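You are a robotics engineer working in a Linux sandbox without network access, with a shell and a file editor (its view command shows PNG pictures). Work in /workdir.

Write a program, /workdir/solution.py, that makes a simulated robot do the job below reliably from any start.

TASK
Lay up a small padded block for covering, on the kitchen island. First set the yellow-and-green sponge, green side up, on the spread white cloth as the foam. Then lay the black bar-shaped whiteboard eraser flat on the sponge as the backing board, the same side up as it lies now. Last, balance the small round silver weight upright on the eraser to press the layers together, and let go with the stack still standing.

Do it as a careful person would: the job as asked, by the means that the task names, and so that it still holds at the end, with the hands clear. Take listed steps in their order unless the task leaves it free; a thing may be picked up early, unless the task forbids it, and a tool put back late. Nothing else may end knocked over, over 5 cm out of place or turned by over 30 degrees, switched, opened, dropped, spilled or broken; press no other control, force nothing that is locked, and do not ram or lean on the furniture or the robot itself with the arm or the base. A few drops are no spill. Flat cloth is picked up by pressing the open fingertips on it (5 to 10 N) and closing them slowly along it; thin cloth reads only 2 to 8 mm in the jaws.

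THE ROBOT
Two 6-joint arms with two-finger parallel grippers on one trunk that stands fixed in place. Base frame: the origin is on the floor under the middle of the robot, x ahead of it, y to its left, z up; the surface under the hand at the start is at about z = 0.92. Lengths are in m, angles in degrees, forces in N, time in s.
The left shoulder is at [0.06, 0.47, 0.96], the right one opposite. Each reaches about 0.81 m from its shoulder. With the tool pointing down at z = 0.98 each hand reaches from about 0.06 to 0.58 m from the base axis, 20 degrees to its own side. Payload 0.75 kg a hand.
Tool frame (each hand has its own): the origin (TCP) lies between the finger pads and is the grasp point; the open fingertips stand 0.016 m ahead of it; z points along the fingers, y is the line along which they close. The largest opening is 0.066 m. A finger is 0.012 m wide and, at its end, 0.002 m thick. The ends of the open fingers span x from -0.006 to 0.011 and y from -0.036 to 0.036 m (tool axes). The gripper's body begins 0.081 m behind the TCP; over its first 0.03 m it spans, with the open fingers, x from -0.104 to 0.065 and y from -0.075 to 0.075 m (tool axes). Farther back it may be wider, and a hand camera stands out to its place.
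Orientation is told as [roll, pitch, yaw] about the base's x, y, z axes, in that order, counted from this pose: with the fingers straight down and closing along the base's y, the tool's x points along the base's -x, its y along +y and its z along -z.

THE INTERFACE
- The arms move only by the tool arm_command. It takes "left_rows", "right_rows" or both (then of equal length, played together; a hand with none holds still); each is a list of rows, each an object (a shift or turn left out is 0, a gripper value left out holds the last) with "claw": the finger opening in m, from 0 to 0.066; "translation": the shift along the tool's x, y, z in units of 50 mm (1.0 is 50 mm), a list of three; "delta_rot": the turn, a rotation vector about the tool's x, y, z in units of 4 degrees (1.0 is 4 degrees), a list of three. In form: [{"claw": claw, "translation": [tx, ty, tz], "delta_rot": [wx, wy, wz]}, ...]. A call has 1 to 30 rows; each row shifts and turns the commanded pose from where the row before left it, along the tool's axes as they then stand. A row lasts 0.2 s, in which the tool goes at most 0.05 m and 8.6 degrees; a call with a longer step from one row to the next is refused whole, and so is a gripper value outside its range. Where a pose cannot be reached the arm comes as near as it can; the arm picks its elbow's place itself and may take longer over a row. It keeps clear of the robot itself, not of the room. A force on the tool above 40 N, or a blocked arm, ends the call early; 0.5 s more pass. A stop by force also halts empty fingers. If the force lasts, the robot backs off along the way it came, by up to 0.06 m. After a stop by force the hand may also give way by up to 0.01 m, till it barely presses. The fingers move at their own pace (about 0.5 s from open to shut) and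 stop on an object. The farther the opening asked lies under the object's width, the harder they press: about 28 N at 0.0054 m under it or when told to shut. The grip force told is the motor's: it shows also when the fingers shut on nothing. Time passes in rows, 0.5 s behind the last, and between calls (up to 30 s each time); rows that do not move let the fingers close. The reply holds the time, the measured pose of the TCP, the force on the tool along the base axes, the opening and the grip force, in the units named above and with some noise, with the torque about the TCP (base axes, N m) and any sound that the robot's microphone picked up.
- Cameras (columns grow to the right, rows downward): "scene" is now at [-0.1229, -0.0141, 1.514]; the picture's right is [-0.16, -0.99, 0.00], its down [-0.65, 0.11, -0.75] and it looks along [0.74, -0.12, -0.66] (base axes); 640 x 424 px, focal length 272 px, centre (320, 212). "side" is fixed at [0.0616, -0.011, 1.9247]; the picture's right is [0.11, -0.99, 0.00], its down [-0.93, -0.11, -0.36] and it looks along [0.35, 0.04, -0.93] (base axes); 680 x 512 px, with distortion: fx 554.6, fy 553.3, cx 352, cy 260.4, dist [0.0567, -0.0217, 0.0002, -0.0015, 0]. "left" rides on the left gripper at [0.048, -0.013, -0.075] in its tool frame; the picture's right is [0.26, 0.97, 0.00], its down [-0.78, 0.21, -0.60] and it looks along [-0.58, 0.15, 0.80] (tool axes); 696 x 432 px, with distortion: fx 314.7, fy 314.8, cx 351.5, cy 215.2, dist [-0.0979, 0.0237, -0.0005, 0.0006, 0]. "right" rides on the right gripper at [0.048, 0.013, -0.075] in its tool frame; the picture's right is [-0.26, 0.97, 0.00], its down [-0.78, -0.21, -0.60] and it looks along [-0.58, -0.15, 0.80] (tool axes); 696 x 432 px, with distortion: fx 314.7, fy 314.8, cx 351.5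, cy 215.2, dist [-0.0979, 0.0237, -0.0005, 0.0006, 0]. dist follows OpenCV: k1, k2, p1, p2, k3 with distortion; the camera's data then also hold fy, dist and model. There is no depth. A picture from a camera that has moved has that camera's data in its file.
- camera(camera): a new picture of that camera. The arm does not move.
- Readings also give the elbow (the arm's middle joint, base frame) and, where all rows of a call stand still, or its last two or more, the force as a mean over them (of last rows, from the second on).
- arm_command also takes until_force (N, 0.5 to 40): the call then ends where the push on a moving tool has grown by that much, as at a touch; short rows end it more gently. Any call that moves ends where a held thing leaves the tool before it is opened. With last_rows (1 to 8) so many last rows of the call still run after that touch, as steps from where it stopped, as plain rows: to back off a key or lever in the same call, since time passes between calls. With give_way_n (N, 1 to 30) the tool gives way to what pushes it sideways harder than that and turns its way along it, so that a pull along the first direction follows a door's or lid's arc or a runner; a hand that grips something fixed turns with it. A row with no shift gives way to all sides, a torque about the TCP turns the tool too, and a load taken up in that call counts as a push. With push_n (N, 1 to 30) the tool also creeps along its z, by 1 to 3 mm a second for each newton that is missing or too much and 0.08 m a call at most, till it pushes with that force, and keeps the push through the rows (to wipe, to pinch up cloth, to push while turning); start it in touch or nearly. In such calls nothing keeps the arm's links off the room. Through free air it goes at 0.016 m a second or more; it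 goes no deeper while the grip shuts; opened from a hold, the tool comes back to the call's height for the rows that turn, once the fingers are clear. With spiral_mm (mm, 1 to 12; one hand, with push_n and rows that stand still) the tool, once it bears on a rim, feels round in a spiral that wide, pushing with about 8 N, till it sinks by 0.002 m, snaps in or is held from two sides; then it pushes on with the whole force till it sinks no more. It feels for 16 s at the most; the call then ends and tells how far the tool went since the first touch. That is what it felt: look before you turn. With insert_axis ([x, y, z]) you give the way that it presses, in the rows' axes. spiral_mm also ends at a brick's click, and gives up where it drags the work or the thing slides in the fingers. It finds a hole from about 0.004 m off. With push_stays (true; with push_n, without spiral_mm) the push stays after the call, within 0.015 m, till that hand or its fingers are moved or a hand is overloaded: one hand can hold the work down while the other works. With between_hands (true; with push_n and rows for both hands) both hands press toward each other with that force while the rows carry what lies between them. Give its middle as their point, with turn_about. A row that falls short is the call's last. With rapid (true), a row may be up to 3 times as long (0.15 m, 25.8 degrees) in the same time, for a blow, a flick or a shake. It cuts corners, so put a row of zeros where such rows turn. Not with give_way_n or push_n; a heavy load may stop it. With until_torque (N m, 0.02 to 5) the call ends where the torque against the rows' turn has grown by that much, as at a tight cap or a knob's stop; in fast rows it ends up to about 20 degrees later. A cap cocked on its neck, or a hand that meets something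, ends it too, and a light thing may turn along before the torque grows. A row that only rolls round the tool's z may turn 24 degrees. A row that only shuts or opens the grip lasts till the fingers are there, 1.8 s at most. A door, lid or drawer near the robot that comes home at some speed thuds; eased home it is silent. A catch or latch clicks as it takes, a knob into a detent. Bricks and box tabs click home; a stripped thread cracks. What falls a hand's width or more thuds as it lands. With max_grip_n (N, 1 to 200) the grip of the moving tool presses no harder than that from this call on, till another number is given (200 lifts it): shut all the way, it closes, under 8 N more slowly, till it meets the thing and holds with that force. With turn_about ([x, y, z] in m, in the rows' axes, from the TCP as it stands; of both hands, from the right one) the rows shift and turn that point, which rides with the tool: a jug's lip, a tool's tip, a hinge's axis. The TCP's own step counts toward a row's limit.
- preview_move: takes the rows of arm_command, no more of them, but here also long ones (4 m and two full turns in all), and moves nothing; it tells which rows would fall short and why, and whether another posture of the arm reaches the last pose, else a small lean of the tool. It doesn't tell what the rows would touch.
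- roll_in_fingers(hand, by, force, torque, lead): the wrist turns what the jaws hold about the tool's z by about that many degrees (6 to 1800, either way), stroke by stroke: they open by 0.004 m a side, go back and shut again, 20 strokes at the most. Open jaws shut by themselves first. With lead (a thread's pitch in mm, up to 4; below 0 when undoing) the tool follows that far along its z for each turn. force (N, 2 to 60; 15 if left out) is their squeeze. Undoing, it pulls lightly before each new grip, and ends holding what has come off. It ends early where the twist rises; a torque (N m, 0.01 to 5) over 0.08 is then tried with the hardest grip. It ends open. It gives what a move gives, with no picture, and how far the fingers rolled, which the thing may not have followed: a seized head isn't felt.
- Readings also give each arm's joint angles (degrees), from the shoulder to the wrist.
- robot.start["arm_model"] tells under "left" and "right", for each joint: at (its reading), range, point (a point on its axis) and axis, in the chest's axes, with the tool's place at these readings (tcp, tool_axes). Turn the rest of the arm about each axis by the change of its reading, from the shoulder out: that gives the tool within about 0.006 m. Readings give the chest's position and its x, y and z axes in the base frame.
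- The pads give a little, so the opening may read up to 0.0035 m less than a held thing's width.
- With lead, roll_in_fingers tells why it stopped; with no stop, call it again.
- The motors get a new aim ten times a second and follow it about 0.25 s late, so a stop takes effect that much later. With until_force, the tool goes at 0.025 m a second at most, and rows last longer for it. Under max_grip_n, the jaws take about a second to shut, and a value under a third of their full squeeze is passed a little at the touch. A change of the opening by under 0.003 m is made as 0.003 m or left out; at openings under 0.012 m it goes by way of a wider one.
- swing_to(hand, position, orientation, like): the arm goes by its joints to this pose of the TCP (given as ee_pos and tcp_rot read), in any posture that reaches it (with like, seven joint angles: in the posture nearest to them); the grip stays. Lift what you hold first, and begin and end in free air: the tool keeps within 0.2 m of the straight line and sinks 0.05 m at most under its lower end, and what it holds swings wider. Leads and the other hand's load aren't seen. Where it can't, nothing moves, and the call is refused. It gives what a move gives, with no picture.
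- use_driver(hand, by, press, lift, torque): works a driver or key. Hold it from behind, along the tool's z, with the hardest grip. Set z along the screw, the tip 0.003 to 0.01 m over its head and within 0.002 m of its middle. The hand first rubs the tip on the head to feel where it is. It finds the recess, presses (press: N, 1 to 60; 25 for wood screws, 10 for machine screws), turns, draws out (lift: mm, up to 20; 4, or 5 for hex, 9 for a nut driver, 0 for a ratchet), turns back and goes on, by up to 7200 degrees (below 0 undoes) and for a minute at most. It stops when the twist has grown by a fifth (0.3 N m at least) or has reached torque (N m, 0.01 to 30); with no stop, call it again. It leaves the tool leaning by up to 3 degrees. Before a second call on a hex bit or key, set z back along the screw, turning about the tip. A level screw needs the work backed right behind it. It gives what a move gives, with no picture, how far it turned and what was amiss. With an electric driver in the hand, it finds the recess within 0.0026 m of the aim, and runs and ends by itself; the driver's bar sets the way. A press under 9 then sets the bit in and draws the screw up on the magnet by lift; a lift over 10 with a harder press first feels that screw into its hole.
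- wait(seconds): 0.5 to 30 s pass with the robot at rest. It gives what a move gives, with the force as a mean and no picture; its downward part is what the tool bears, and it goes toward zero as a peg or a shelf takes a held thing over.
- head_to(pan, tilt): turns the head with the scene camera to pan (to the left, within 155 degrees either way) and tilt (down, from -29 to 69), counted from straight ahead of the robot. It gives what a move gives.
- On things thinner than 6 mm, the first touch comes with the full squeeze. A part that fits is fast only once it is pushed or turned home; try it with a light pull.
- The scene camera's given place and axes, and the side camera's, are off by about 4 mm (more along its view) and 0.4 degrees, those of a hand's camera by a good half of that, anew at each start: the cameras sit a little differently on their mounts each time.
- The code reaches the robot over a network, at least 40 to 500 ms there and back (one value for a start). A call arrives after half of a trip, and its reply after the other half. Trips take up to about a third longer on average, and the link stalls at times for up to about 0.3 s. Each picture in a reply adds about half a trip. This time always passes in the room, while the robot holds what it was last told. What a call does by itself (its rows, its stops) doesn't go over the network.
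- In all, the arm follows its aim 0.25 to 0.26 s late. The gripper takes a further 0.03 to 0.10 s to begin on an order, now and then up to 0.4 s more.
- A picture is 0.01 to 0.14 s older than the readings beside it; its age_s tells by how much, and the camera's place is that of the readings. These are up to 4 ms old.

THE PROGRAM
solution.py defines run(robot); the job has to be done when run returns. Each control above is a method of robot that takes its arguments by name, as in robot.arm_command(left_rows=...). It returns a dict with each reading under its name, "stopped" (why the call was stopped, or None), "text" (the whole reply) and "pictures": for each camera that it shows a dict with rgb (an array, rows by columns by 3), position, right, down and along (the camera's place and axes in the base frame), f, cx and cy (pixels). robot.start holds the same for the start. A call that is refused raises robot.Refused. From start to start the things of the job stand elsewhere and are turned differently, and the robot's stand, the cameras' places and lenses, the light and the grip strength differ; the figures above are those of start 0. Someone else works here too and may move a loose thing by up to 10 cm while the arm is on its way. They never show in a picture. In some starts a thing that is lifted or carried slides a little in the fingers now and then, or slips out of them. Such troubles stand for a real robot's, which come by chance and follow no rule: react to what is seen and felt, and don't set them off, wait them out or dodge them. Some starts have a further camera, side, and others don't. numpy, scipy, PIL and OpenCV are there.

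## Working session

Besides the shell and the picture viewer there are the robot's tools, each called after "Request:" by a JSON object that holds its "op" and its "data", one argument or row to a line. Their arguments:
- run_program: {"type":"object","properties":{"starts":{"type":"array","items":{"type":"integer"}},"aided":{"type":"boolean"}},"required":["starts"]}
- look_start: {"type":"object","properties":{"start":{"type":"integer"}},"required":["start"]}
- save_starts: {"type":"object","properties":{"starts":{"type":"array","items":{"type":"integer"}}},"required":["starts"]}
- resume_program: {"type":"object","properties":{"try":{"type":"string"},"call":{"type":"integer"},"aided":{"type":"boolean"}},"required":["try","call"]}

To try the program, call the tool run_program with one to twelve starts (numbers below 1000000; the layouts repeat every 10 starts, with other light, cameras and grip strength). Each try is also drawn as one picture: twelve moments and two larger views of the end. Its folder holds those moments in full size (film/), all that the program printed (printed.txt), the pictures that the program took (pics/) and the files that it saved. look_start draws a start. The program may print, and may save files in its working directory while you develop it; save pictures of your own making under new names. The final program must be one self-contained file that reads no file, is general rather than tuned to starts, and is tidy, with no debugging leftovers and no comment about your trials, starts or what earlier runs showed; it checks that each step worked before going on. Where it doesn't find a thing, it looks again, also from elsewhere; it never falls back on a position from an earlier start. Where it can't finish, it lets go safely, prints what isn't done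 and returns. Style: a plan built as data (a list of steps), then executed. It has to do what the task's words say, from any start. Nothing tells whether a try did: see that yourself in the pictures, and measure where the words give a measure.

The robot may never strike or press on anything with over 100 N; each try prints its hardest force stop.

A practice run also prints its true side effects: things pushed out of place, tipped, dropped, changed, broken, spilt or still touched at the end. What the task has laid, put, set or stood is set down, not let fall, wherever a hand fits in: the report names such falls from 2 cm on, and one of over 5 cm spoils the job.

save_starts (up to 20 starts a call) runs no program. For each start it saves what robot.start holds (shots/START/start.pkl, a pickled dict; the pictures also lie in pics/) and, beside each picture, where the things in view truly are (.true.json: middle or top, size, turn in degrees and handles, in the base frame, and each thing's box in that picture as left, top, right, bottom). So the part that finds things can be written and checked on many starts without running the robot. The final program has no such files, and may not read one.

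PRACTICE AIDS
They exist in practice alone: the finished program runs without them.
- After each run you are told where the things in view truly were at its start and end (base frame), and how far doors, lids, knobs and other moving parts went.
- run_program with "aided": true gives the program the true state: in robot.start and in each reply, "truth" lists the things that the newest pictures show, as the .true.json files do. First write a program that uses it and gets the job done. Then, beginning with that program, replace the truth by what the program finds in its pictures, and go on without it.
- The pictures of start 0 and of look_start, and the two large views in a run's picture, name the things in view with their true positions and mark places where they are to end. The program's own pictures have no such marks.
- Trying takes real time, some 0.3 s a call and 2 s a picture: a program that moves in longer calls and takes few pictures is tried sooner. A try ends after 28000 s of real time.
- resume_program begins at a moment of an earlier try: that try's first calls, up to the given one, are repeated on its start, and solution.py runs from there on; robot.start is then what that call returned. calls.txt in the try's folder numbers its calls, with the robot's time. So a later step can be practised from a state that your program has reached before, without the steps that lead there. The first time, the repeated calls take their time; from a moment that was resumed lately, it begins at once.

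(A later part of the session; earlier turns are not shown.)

View /workdir/pics/m1.png

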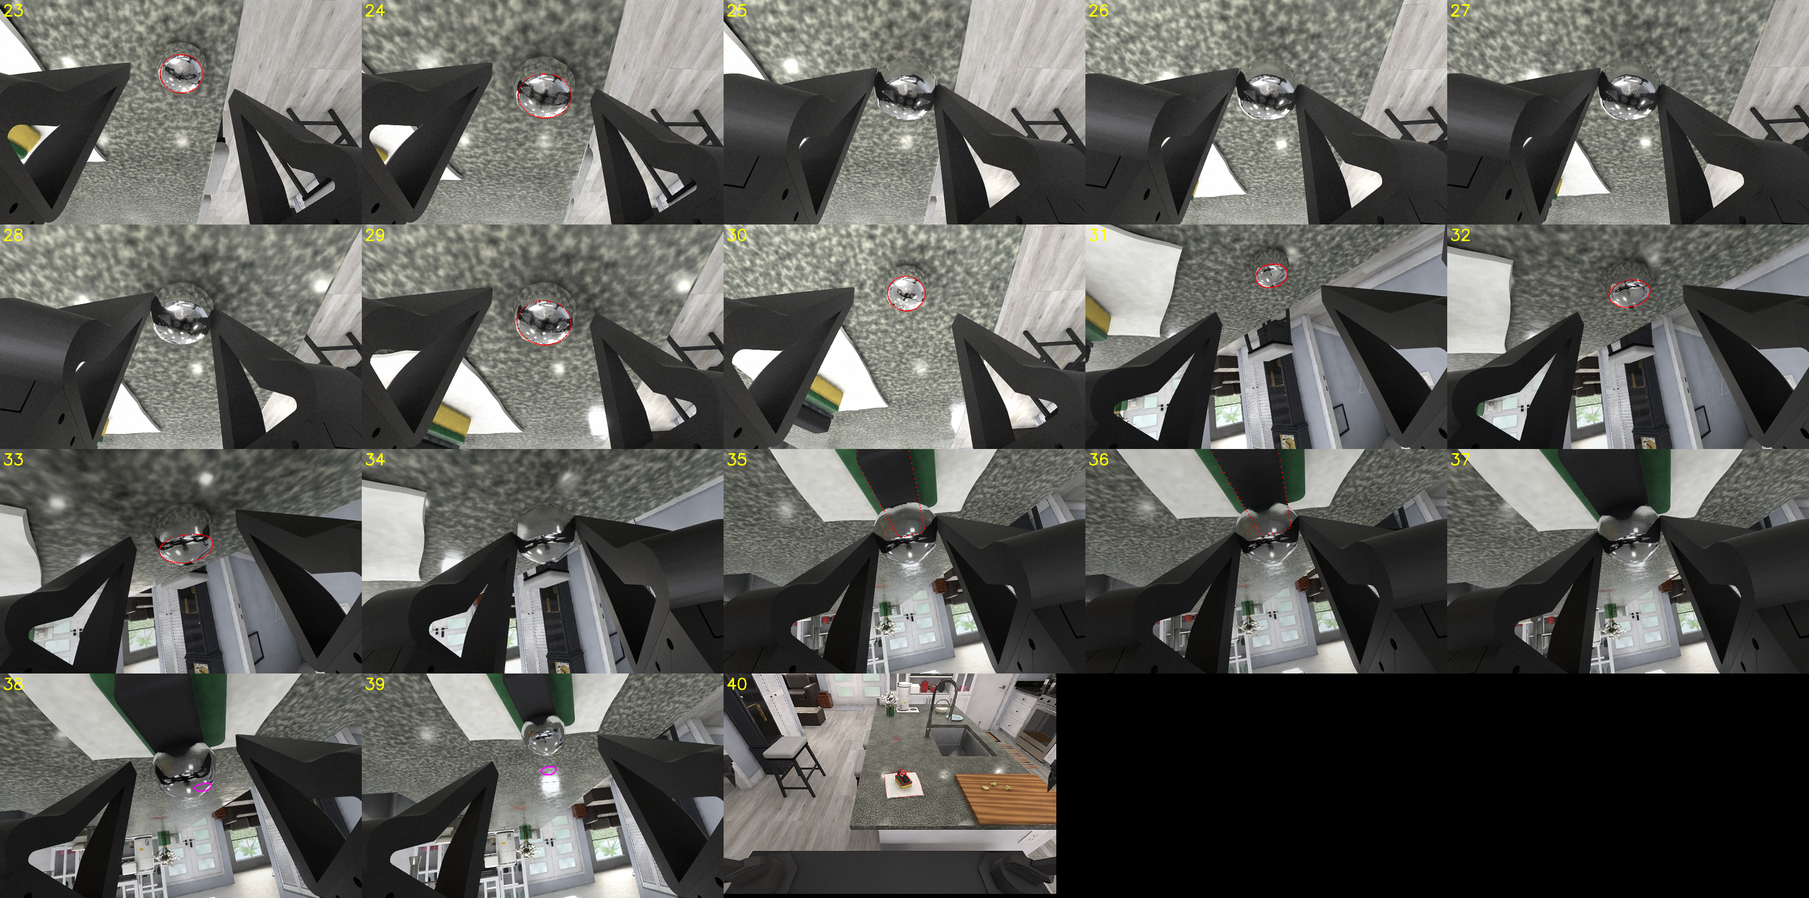

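View /workdir/pics/m0.png

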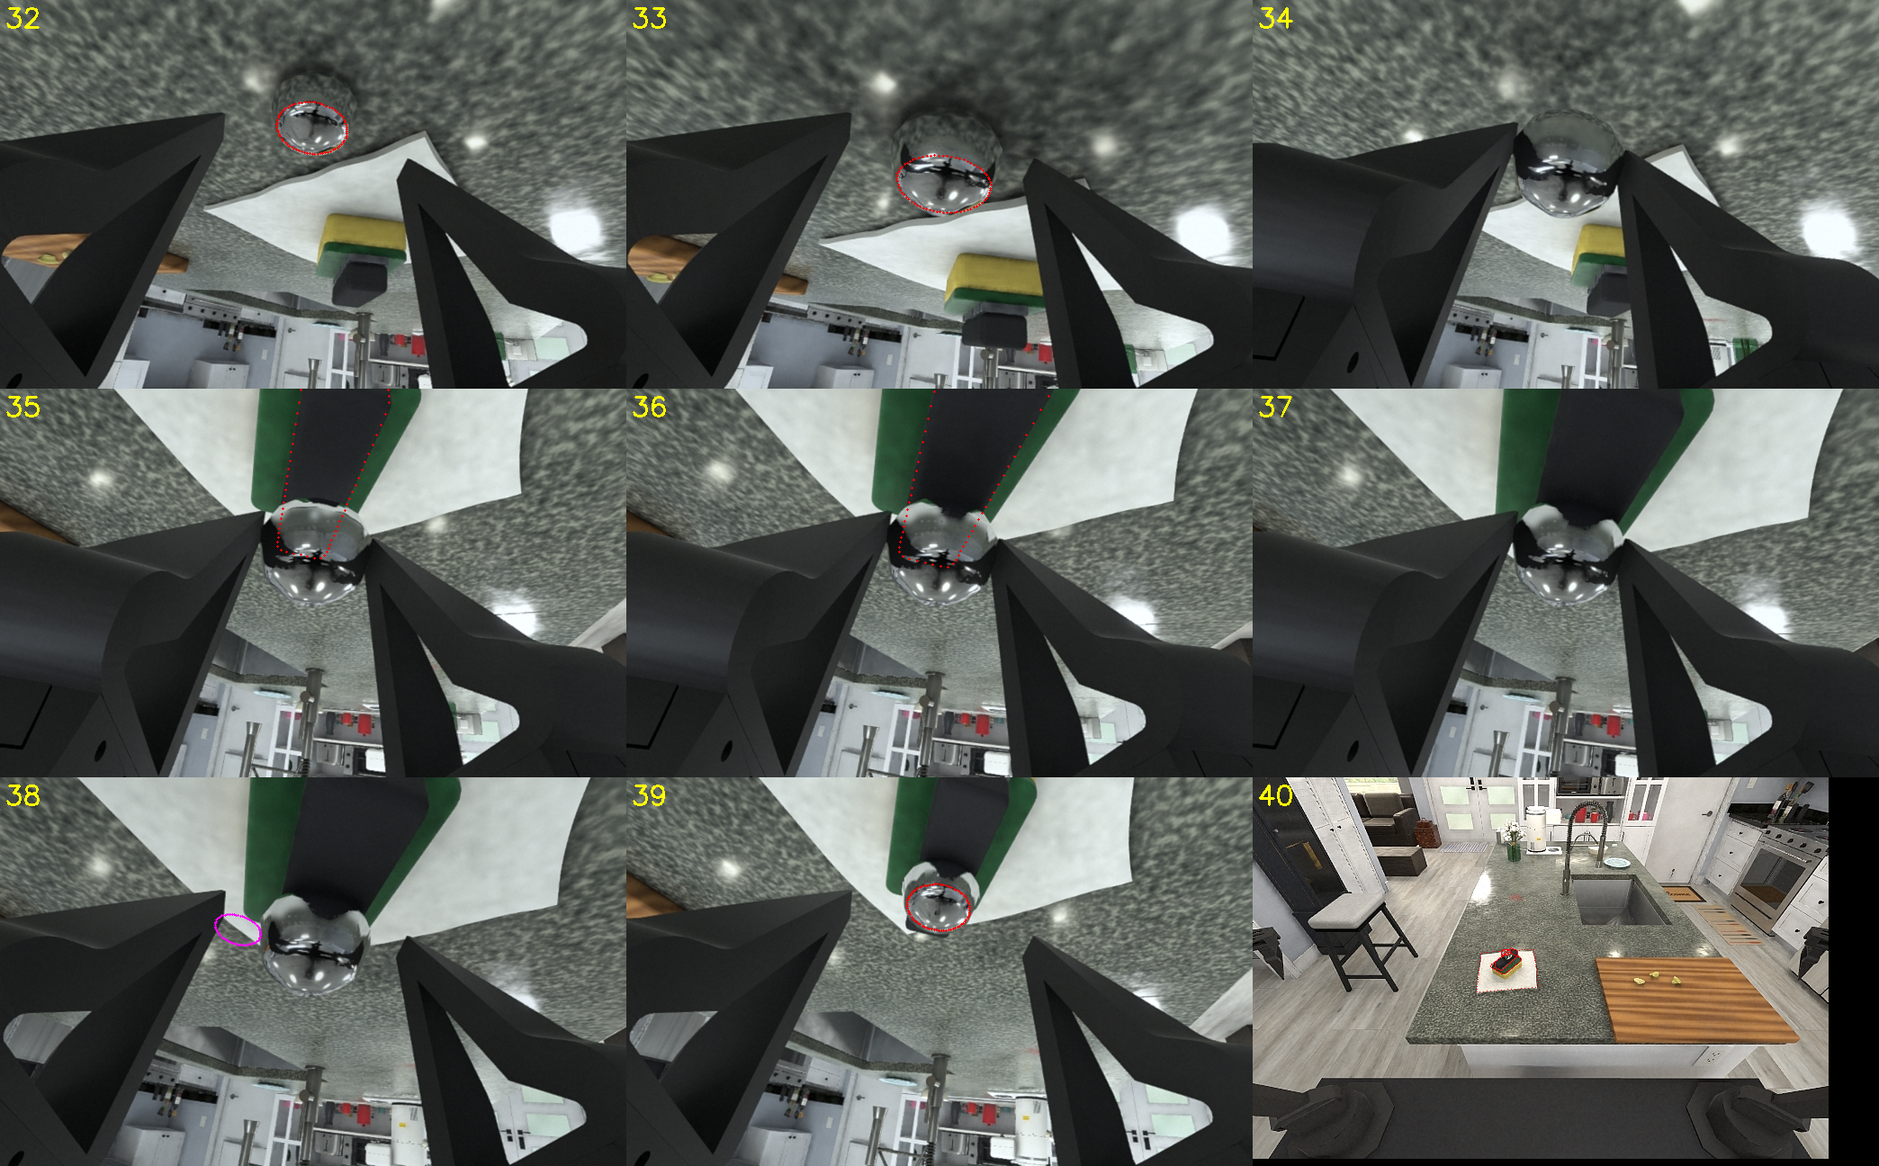

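```bash
cd /workdir; wc -l dev/p*.py dev/devtail.py; cat dev/build.sh; cat dev/p0_head.py dev/p1_vision.py
```

```text
   94 dev/p0_head.py
  244 dev/p1_vision.py
  198 dev/p2_things.py
  187 dev/p3_arm.py
   89 dev/p4_plan.py
  218 dev/p5_job.py
   49 dev/devtail.py
 1079 total
#!/bin/bash
# dev build keeps #DEV lines; "final" strips them
cd /workdir
cat dev/p[0-9]_*.py > dev/all.py
if [ "$1" = final ]; then grep -v '#DEV' dev/all.py > solution.py; elif [ "$1" = dev ]; then cat dev/all.py dev/devtail.py > solution.py; fi
"""Lay up a padded block: sponge on the cloth, eraser on the sponge, weight on the eraser.

The head camera maps the counter and finds the things.  Each hand picture is matched against the
grain of that map, which gives the hand's true pose; the joint readings only bridge short moves.
"""
import copy
import itertools
from dataclasses import dataclass

import cv2
import numpy as np
from scipy import ndimage
from scipy.optimize import least_squares
from scipy.spatial import ConvexHull
from scipy.spatial.transform import Rotation

TOP = 0.92  # height of the counter
UP = np.array([0.0, 0.0, 1.0])


class Trouble(Exception):
    """A move or a look did not go as planned."""


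# ------------------------------------------------------------------ geometry

def turn_of(vector):
    """The rotation matrix of a rotation vector, or of each in an array."""
    return Rotation.from_rotvec(np.reshape(vector, (-1, 3))).as_matrix().reshape(*np.shape(vector), 3)


def rot_x(angle):
    return turn_of(np.multiply.outer(angle, [1.0, 0.0, 0.0]))


def rot_y(angle):
    return turn_of(np.multiply.outer(angle, [0.0, 1.0, 0.0]))


def rot_z(angle):
    return turn_of(np.multiply.outer(angle, UP))


def vector_of(turn):
    return Rotation.from_matrix(turn).as_rotvec()


def bearing(vector):
    return np.arctan2(vector[..., 1], vector[..., 0])


def distance(a, b):
    """Distance over the counter, heights left aside."""
    return np.linalg.norm((a - b)[..., :2], axis=-1)


@dataclass(frozen=True)
class Pose:
    """A position and a rotation matrix, or matching arrays of them."""
    pos: np.ndarray
    rot: np.ndarray

    def __matmul__(self, other):
        return Pose(self.pos + (self.rot @ other.pos[..., None])[..., 0], self.rot @ other.rot)

    def __getitem__(self, index):
        return Pose(self.pos[index], self.rot[index])

    def inverse(self):
        return Pose(-self.rot.T @ self.pos, self.rot.T)

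    def apply(self, points):
        return points @ self.rot.swapaxes(-1, -2) + (self.pos if self.pos.ndim == 1 else self.pos[..., None, :])

    def shifted(self, shift):
        return Pose(self.pos + shift, self.rot)

    def nudged(self, change):
        """Shifted along its own axes by the first three numbers, turned about them by the last three."""
        return self @ Pose(change[:3], turn_of(change[3:]))

    @property
    def yaw(self):
        return bearing(self.rot[..., 0])


def standing(x, y, z, yaw=0.0):
    x, y, z, yaw = np.broadcast_arrays(x, y, z, yaw)
    return Pose(np.stack([x, y, z], -1).astype(float), rot_z(yaw))


def lattice(xs, ys, zs):
    return np.array(list(itertools.product(xs, ys, zs)), float)


# ------------------------------------------------------------------ pictures

def blur(image, sigma):
    return cv2.GaussianBlur(image.astype(np.float32), (0, 0), sigma)


def ramp(value, zero, one):
    return np.clip((value - zero) / (one - zero), 0, 1)


def pick_pixels(image, pixels, method=cv2.INTER_LINEAR):
    """The image's values at these pixels, however they are arranged."""
    flat = pixels.reshape(-1, 2).astype(np.float32)
    sheet = np.resize(flat, (len(flat) // 512 + 1, 512, 2))
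    values = cv2.remap(image, sheet, None, method, borderMode=cv2.BORDER_REPLICATE)
    return values.ravel()[:len(flat)].reshape(pixels.shape[:-1])


class View:
    """A picture with its camera.  After balance(), colours count from the counter's own."""

    def __init__(self, picture):
        axes = np.array([picture["right"], picture["down"], picture["along"]]).T
        self.camera = Pose(np.array(picture["position"], float), turn_of(vector_of(axes)))
        self.focal = np.array([picture["f"], picture.get("fy", picture["f"])])
        self.centre = np.array([picture["cx"], picture["cy"]]) - 0.5
        self.dist = picture.get("dist", np.zeros(5))
        red, green, blue = np.moveaxis(np.log(picture["rgb"].astype(np.float32) + 10), 2, 0)
        self.light = (red + green + blue) / 3
        self.green = blur(green - (red + blue) / 2, 0.7)
        self.warm = blur(red - blue, 0.7)
        self.rgb = picture['rgb'] #DEV
        self.clear = np.zeros_like(self.light)
        self.clear[2:-2, 2:-2] = 1

    def project(self, points, camera=None):
        local = (camera or self.camera).inverse().apply(points)
        depth = np.maximum(local[..., 2], 1e-4)
        x, y = np.clip(local[..., 0] / depth, -9, 9), np.clip(local[..., 1] / depth, -9, 9)
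        k1, k2, p1, p2, k3 = self.dist
        r2 = np.minimum(x * x + y * y, 3.0)
        gain = 1 + r2 * (k1 + r2 * (k2 + r2 * k3))
        bent = [x * gain + 2 * p1 * x * y + p2 * (r2 + 2 * x * x),
                y * gain + 2 * p2 * x * y + p1 * (r2 + 2 * y * y)]
        return np.stack(bent, -1) * self.focal + self.centre

    def shows(self, pixels):
        return pick_pixels(self.clear, pixels) > 0.99

    def without(self, bodies, margin=0.002):
        """The same view, less what these convex bodies cover."""
        view = copy.copy(self)
        view.clear = self.clear.copy()
        for points in bodies:
            points = points[self.camera.inverse().apply(points)[:, 2] > 0.004]
            if len(points) > 2:
                hull = cv2.convexHull(self.project(points).round().astype(np.int32))
                cv2.fillConvexPoly(view.clear, hull, 0)
                cv2.polylines(view.clear, [hull], True, 0, 1 + int(2 * margin * self.pixels_per_metre(points.mean(0))))
        return view

    def colour_at(self, points):
        """The typical light, green and warm of these places, or None if too few of them show."""
        pixels = self.project(points[::1 + len(points) // 20000])
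        pixels = pixels[self.shows(pixels)]
        if len(pixels) < 300:
            return None
        return [np.median(pick_pixels(channel, pixels)) for channel in (self.light, self.green, self.warm)]

    def balance(self, stone_colour):
        for channel, level in zip((self.light, self.green, self.warm), stone_colour):
            channel -= level

    def pixels_per_metre(self, point):
        return self.focal[0] / max(self.camera.inverse().apply(point)[2], 0.03)

    def find_edges(self, image, pixels, normals, span, width=3):
        """Along each normal, the offset at which the image falls the most, and by how much."""
        steps = np.arange(-span - width, span + width + 1)
        rays = pixels[:, None] + steps[:, None] * normals[:, None]
        aside = (normals[:, ::-1] * [1, -1])[:, None] * width / 2
        profiles = sum(pick_pixels(image, rays + k * aside) for k in (-1, 0, 1)) / 3
        slope = np.linspace(0.4, 1, width)
        kernel = np.concatenate([slope, [0], -slope[::-1]]) / slope.sum()
        blocked = ndimage.maximum_filter1d(~self.shows(rays), len(kernel), axis=1)
        fall = np.where(blocked, 0, ndimage.correlate1d(profiles, kernel, axis=1))[:, width:-width]
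        at = (fall * (1 - 0.3 * np.linspace(-1, 1, 2 * span + 1) ** 2))[:, 1:-1].argmax(1) + 1
        before, peak, after = (fall[np.arange(len(at)), at + k] for k in (-1, 0, 1))
        return at - span + vertex(before, peak, after), peak


def vertex(before, peak, after):
    """Where between three samples the parabola through them has its top."""
    return np.clip(0.5 * (before - after) / np.minimum(before + after - 2 * peak, -1e-9), -1, 1)


def fit_edges(view, image, outline, pose, spread, spans, least_fall, tolerance=0.0012):
    """Move a body until its outline lies on the image's edges.

    outline(pose) gives points of the body and their directions along its silhouette; spread is how
    far each of the pose's six freedoms may be off.  Returns the pose and the share of the visible
    outline that found an edge.
    """
    change, support = np.zeros(6), 0.0
    for span in spans:
        now = pose.nudged(change * spread)
        points, along = outline(now)
        pixels = view.project(now.apply(points))
        ahead = view.project(now.apply(points + 1e-4 * along)) - pixels
        normals = ahead[:, ::-1] * [1, -1] / (np.linalg.norm(ahead, axis=1, keepdims=True) + 1e-12)
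        scale = view.pixels_per_metre(now.pos)
        offsets, fall = view.find_edges(image, pixels, normals, max(2, int(span * scale)), 2 + (scale > 1200))
        good = fall > least_fall
        if good.sum() < 6:
            return pose, 0.0
        edges, slack = pixels + offsets[:, None] * normals, max(1.0, 0.15 * span * scale)

        def misses(x):
            return ((view.project(pose.nudged(x * spread).apply(points[good])) - edges[good]) * normals[good]).sum(1)

        change = least_squares(lambda x: np.append(np.arcsinh(np.arcsinh(misses(x) / slack)), x), change, max_nfev=15).x
        on_edge = np.abs(misses(change)) < max(1.5, tolerance * scale)
        support = on_edge.sum() / max(view.shows(pixels).sum(), good.sum(), 0.25 * len(points))
    return pose.nudged(change * spread), support


# ------------------------------------------------------------------ the counter

BOARD_HEIGHT = 0.045  # the cutting board with what lies on it
CELL = 0.0015
CELLS = np.stack(np.meshgrid(np.arange(0.15, 1.0, CELL), np.arange(-0.65, 0.6, CELL), TOP,
                             indexing="ij"), -1)[:, :, 0]


def disc(radius):
    return cv2.getStructuringElement(cv2.MORPH_ELLIPSE, (2 * round(radius / CELL) + 1,) * 2)


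def largest_patch(mask):
    labels, count = ndimage.label(mask)
    return labels == 1 + np.bincount(labels.ravel())[1:].argmax() if count else mask > 0


def stone_grain(view, cells):
    """The stone's speckle as seen from above, and the cells where the view shows bare stone."""
    pixels = view.project(cells)
    density = np.minimum(*(np.linalg.norm(np.gradient(pixels, axis=k), axis=-1) for k in (0, 1)))
    smooth = ramp(density, 1.5, 3.0)
    light = ((1 - smooth) * pick_pixels(view.light, pixels, cv2.INTER_CUBIC)
             + smooth * pick_pixels(blur(view.light, 1.3), pixels))
    green, warm = (blur(pick_pixels(channel, pixels), 2) for channel in (view.green, view.warm))
    bare = view.shows(pixels) & (density > 0.15) & (green > -0.024) & (green < 0.06) & (np.abs(warm) < 0.2)
    speckle = blur(light, 0.7) - blur(light, 2.2)
    speckle /= np.sqrt(blur(speckle ** 2, 3)) + 0.012
    return (speckle * cv2.erode(bare.astype(np.uint8), disc(0.003))).astype(np.float32), bare


class Counter:
    """A map of the counter from the head camera: its speckle, its outline and what stands on it."""

    def __init__(self, view):
        ahead = CELLS[(CELLS[..., 0] > 0.3) & (np.abs(CELLS[..., 1]) < 0.2)]
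        self.colour = view.colour_at(ahead[pick_pixels(view.warm, view.project(ahead)) < 0.55])
        view.balance(self.colour)
        self.grain = np.zeros(CELLS.shape[:2], np.float32)
        self.bare = np.zeros(CELLS.shape[:2], bool)
        self.add(view)
        patch = largest_patch(cv2.morphologyEx(self.bare.astype(np.uint8), cv2.MORPH_OPEN, disc(0.012)))
        top = cv2.fillConvexPoly(np.zeros(patch.shape, np.uint8),
                                 cv2.convexHull(cv2.findNonZero(patch.astype(np.uint8))), 1)
        self.top = top > 0
        self.bare &= self.top
        self.inland = ndimage.distance_transform_edt(np.pad(self.top, 1))[1:-1, 1:-1] * CELL
        wood = (pick_pixels(view.warm, view.project(CELLS)) > 0.4).astype(np.uint8)
        wood = cv2.morphologyEx(wood, cv2.MORPH_OPEN, disc(0.045))
        self.off_board = ndimage.distance_transform_edt(wood == 0) * CELL if wood.any() else self.inland + 1

    def add(self, view):
        grain, bare = stone_grain(view, CELLS)
        self.grain = np.where(self.grain == 0, grain, np.where(grain == 0, self.grain, (grain + self.grain) / 2))
        self.bare |= bare

    @staticmethod
    def lookup(layer, points):
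        index = np.round((points[..., :2] - CELLS[0, 0, :2]) / CELL).astype(int)
        return layer[np.clip(index[..., 0], 0, layer.shape[0] - 1), np.clip(index[..., 1], 0, layer.shape[1] - 1)]

    def colour_in(self, view):
        return view.colour_at(CELLS[self.bare & (distance(CELLS, view.camera.pos) < 0.4)])

    def match(self, view, reach, half=12):
        """Pairs of places: where patches of speckle seem to lie, and where the map has them."""
        near = np.argwhere(distance(CELLS[::8, ::8], view.camera.pos) < 0.33) * 8
        (top, left), (bottom, right) = near.min(0), near.max(0)
        cells = CELLS[top:bottom, left:right]
        grain, bare = stone_grain(view, cells)
        cover = cv2.blur(bare.astype(np.float32), (2 * half + 1,) * 2, borderType=cv2.BORDER_CONSTANT)
        spots = np.argwhere(cover[half:-half:9, half:-half:9] > 0.7) * 9 + half
        spots = spots[np.argsort(distance(cells[tuple(spots.T)], view.camera.pos))[:220]]
        padded = np.pad(self.grain, reach + half)[top:, left:]
        pairs = []
        for i, j in spots:
            size = 2 * (reach + half) + 1
            score = cv2.matchTemplate(padded[i:i + size, j:j + size],
                                      grain[i - half:i + half + 1, j - half:j + half + 1], cv2.TM_CCORR)
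            a, b = np.unravel_index(score.argmax(), score.shape)
            if min(a, b) > 0 and max(a, b) < 2 * reach:
                shift = [a - reach + vertex(*score[a - 1:a + 2, b]), b - reach + vertex(*score[a, b - 1:b + 2]), 0]
                pairs.append([cells[i, j], cells[i, j] + CELL * np.array(shift)])
        return np.array(pairs).reshape(-1, 2, 3)

    def register(self, view):
        """Correct the view's camera pose by the speckle; False, and no change, if it does not match."""
        guess, spread = view.camera, np.array([0.015] * 3 + [0.07] * 3)
        change = np.zeros(6)
        for reach, tolerance in ((30, 0.003), (8, 0.002), (4, 0.0015)):
            pairs = self.match(view, reach)
            agree = np.zeros(len(pairs), bool)
            if len(pairs) >= 10:
                flags = cv2.findHomography(pairs[:, 0, :2], pairs[:, 1, :2], cv2.RANSAC, tolerance, maxIters=3000)[1]
                agree = agree if flags is None else flags.ravel() > 0
            if agree.sum() < 10:
                view.camera = guess
                return False
            rays, places = view.camera.inverse().apply(pairs[agree, 0]), pairs[agree, 1]

            def misses(x):
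                camera = guess.nudged(x * spread)
                down = rays @ camera.rot.T
                hits = camera.pos + down * (TOP - camera.pos[2]) / down[:, 2:]
                return np.concatenate([(hits - places)[:, :2].ravel() / 0.0005, x])

            result = least_squares(misses, change, loss="soft_l1")
            change = result.x
            view.camera = guess.nudged(change * spread)
        close = np.linalg.norm(result.fun[:-6].reshape(-1, 2), axis=1) < 2.0
        view.quality=(int(close.sum()),len(pairs)) #DEV
        if close.sum() < max(20, 0.4 * len(pairs)) or np.abs(change).max() > 2.5:
            view.camera = guess
            return False
        return True
```

```bash
cd /workdir; cat dev/p2_things.py
```

```text
# ------------------------------------------------------------------ the things

def slab(length, width, low, high, corner):
    """Points of an upright slab with rounded corners."""
    angles = np.radians([quarter + part for quarter in (0, 90, 180, 270) for part in (1, 30, 60, 89)])
    ring = np.stack([np.cos(angles), np.sin(angles)], 1)
    ring = np.sign(ring) * [length / 2 - corner, width / 2 - corner] + corner * ring
    return np.array([[x, y, z] for z in (low, high) for x, y in ring])


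class Thing:
    """A thing of the job.  Its pose is that of the middle of its underside, x along its length."""
    name, size, corner = "", np.zeros(3), 0.004
    ways = np.radians([0, 180])  # turns that leave it as it was
    turns = np.radians(np.arange(0, 180, 10))  # turns that tell its poses apart
    mark_height, mark_size = 0.0, np.zeros(2)  # the patch that likeness() marks
    tolerance, least_support, least_fill = 0.0012, 0.55, 0.6  # for a fit to count
    tip_height, inset = 0.0, 0.0  # in a grip: the fingertips over its underside, and past its axis
    squeeze, gaps = 0.0, (0.0, 0.0)  # the grip's force, and the openings that tell of a good hold
    holds = standing([0], 0, 0)  # where it can be gripped; the jaws close along their y
    rolls = (0,)  # how far the jaws may lean sideways in a grip that only brings it nearer
    slack = 0.0025  # how far off its target it may be set down

    def __init__(self):
        self.pose = None
        self.footprint = lattice(np.linspace(-0.5, 0.5, 5), np.linspace(-0.5, 0.5, 4), [0]) * self.size

    @property
    def top(self):
        return self.pose.pos[2] + self.size[2]

    def hull(self, pose=None):
        return (pose or self.pose).apply(slab(*self.size[:2], 0, self.size[2], self.corner))

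    def beyond(self, points):
        """How far these points lie outside its footprint."""
        local = np.abs(self.pose.inverse().apply(points)[..., :2]) - self.size[:2] / 2 + self.corner
        return np.linalg.norm(np.maximum(local, 0), axis=-1) + np.minimum(local.max(-1), 0) - self.corner

    def likeness(self, view):
        """For each pixel, 0 to 1: how much it looks like the thing."""
        raise NotImplementedError

    def body(self, eye):
        """Points round the part that likeness() marks, as seen from the eye (in the thing's frame)."""
        raise NotImplementedError

    def outline(self, view, pose, count=72):
        points = self.body(pose.inverse().apply(view.camera.pos))
        local = (view.camera.inverse() @ pose).apply(points)
        loop = points[ConvexHull(local[:, :2] / np.maximum(local[:, 2:], 0.005)).vertices]
        sides = np.roll(loop, -1, 0) - loop
        lengths = np.linalg.norm(sides, axis=1)
        marks = (np.arange(count) + 0.5) / count * lengths.sum()
        side = np.searchsorted(lengths.cumsum(), marks)
        along = sides[side] / lengths[side, None]
        return loop[side] + along * (marks - lengths.cumsum()[side] + lengths[side])[:, None], along

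    def fill(self, view, likeness, pose):
        """How well the inside of the outline looks like the thing, and the share of it in view."""
        rim = self.outline(view, pose)[0]
        inside = np.concatenate([rim.mean(0) + part * (rim - rim.mean(0)) for part in (0.3, 0.5, 0.7, 0.85)])
        pixels = view.project(pose.apply(inside))
        seen = view.shows(pixels)
        return (pick_pixels(likeness, pixels)[seen].mean() if seen.any() else 0.0), seen.mean()

    def fit(self, view, pose, spread=(0.01, 0.01, 0.0003, 0, 0, 0.3), reach=0.012):
        """The thing's exact pose near this one, or None if the view does not bear it out."""
        spread = np.array(spread) * [1, 1, 1, 1, 1, len(self.turns) > 1]
        likeness = self.likeness(view)
        pose, support = fit_edges(view, likeness, lambda at: self.outline(view, at), pose, spread,
                                  (reach, reach / 2, 0.003, 0.002), 0.25, self.tolerance)
        fill, seen = self.fill(view, likeness, pose)
        self.last=(round(float(support),2),round(float(fill),2),round(float(seen),2)); self.lastpose=pose #DEV
        return pose if support > self.least_support and fill > self.least_fill and seen > 0.04 else None

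    def doubt(self, view, cells):
        """What speaks against a blob of likeness at each cell."""
        return 0.0

    def guesses(self, view, counter, floor, near=None, within=0.16):
        """Likely poses on a surface of that height, the best first."""
        cells = CELLS[::2, ::2] + (floor - TOP + self.mark_height) * UP
        pixels = view.project(cells)
        rays = cells - view.camera.pos
        behind = view.camera.pos + rays * (TOP - view.camera.pos[2]) / np.minimum(rays[..., 2:], -1e-3)
        likeness = pick_pixels(self.likeness(view), pixels) * view.shows(pixels) * counter.lookup(counter.top, behind)
        half = int(np.linalg.norm(self.mark_size) / (4 * CELL)) + 6
        x, y = np.mgrid[-half:half + 1, -half:half + 1] * 2 * CELL
        scores = []
        for turn in self.turns:
            along, across = np.cos(turn) * x + np.sin(turn) * y, np.cos(turn) * y - np.sin(turn) * x
            beyond = np.maximum(np.abs(along) - self.mark_size[0] / 2, np.abs(across) - self.mark_size[1] / 2)
            inside, around = beyond < 0, (beyond > 0.007) & (beyond < 0.017)
            scores.append(cv2.filter2D(likeness, -1, (inside / inside.sum() - around / around.sum()).astype(np.float32)))
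        best = (np.max(scores, 0) - self.doubt(view, cells)) * (counter.inland > 0.008)[::2, ::2] * (cells[..., 0] < 0.85)
        if near is not None:
            best *= distance(cells, near) < within
        peaks = np.argwhere((best == ndimage.maximum_filter(best, 15)) & (best > 0.15))
        peaks = peaks[np.argsort(-best[tuple(peaks.T)])[:4]]
        self.scores=[round(float(best[i,j]),2) for i,j in peaks] #DEV
        return [standing(*cells[i, j, :2], floor, self.turns[np.argmax([s[i, j] for s in scores])]) for i, j in peaks]

    def search(self, view, counter, floor, near=None, within=0.16):
        """The thing's pose on a surface of that height, or None."""
        for guess in self.guesses(view, counter, floor, near, within):
            pose = self.fit(view, guess)
            if pose is not None:
                return pose
        return None


class Cloth(Thing):
    """Known by its white."""
    name, size = "cloth", np.array([0.202, 0.202, 0.005])
    ways = np.radians([0, 90, 180, 270])
    turns = np.radians(np.arange(0, 90, 10))
    mark_height, mark_size = size[2], size[:2]
    tolerance, least_support = 0.006, 0.45

    def likeness(self, view):
        return ramp(blur(view.light, 1.0), 0.15, 0.6) * ramp(view.warm, 0.4, 0.2) * ramp(view.green, 0.06, 0.02)

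    def body(self, eye):
        return slab(*self.size[:2], 0.001, self.size[2], self.corner)


class Sponge(Thing):
    """Known by its green pad.  It is as wide as the open jaws, so it is gripped across a corner."""
    name, size, corner = "sponge", np.array([0.095, 0.065, 0.031]), 0.008
    mark_height, mark_size = 0.028, size[:2]
    tip_height, inset = 0.007, 0.0
    squeeze, gaps = 5, (0.018, 0.050)
    holds = standing(-0.032, np.array([-0.017, 0.017]), 0, np.radians([45, -45]))
    slack = 0.006

    def likeness(self, view):
        return ramp(view.green, 0.04, 0.2) * ramp(view.warm, 0.45, 0.15)

    def body(self, eye):
        return slab(*self.size[:2], self.size[2] - 0.006, self.size[2] - 0.0004, self.corner)


class Eraser(Thing):
    """Known by its black."""
    name, size = "eraser", np.array([0.100, 0.030, 0.026])
    mark_height, mark_size = 0.016, np.array([0.104, 0.036])
    tip_height, inset = 0.006, 0.010
    squeeze, gaps = 25, (0.024, 0.036)
    rolls = (-18, -9, 0, 9, 18)

    def likeness(self, view):
        return ramp(view.green, 0.0, -0.04) * ramp(blur(view.light, 0.7), 0.0, -0.4)

    def body(self, eye):
        return np.vstack([slab(*self.size[:2], 0, self.size[2] - 0.0035, self.corner),
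                          slab(*self.size[:2] - 0.005, 0, self.size[2], 0.002)])


class Weight(Thing):
    """Known by the cap of its dome, which mirrors the grey room while its wall mirrors the stone."""
    name, size, corner = "weight", np.array([0.040, 0.040, 0.027]), 0.0199
    dome_foot, dome_radii = 0.0163, np.array([0.0169, 0.0169, 0.0087])
    ways, turns = np.radians(np.arange(0, 360, 15)), np.zeros(1)
    mark_height, mark_size = 0.022, np.array([0.026, 0.026])
    least_support, least_fill = 0.7, 0.45
    tip_height, inset = 0.002, 0.006
    squeeze, gaps = 28, (0.033, 0.043)

    def likeness(self, view):
        return ramp(view.green, -0.005, -0.045)

    def body(self, eye):
        around, up = (a.ravel() for a in np.meshgrid(np.radians(np.arange(0, 360, 6)), np.radians(np.arange(0, 90, 2))))
        ball = np.stack([np.cos(around) * np.cos(up), np.sin(around) * np.cos(up), np.sin(up)], 1)
        points, normals = ball * self.dome_radii + self.dome_foot * UP, ball / self.dome_radii
        normals /= np.linalg.norm(normals, axis=1, keepdims=True)
        rays = (points - eye) / np.linalg.norm(points - eye, axis=1, keepdims=True)
        facing = (rays * normals).sum(1)
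        cap = (facing < 0) & (rays[:, 2] - 2 * facing * normals[:, 2] > -0.035)
        return points[cap] if cap.sum() > 20 else points

    def fit(self, view, pose, *args):
        """From afar the cap is too small for its edges to tell more than its blob."""
        if view.pixels_per_metre(pose.pos) > 700:
            return super().fit(view, pose, *args)
        return pose if self.fill(view, self.likeness(view), pose)[0] > 0.45 else None

    def doubt(self, view, cells):
        """A lamp's glare is grey as well, but its surroundings are bright where the weight's are shaded."""
        pixels = view.project(cells)
        light = pick_pixels(view.light, pixels)
        x, y = np.mgrid[-10:11, -10:11] * 2 * CELL
        ring = ((np.hypot(x, y) > 0.018) & (np.hypot(x, y) < 0.028)).astype(np.float32)
        glare = cv2.filter2D(light, -1, ring / ring.sum()) - cv2.blur(light, (35, 35))
        return 1.5 * np.maximum(glare, -0.1) + ramp(blur(light, 3), -0.3, -0.6)
```

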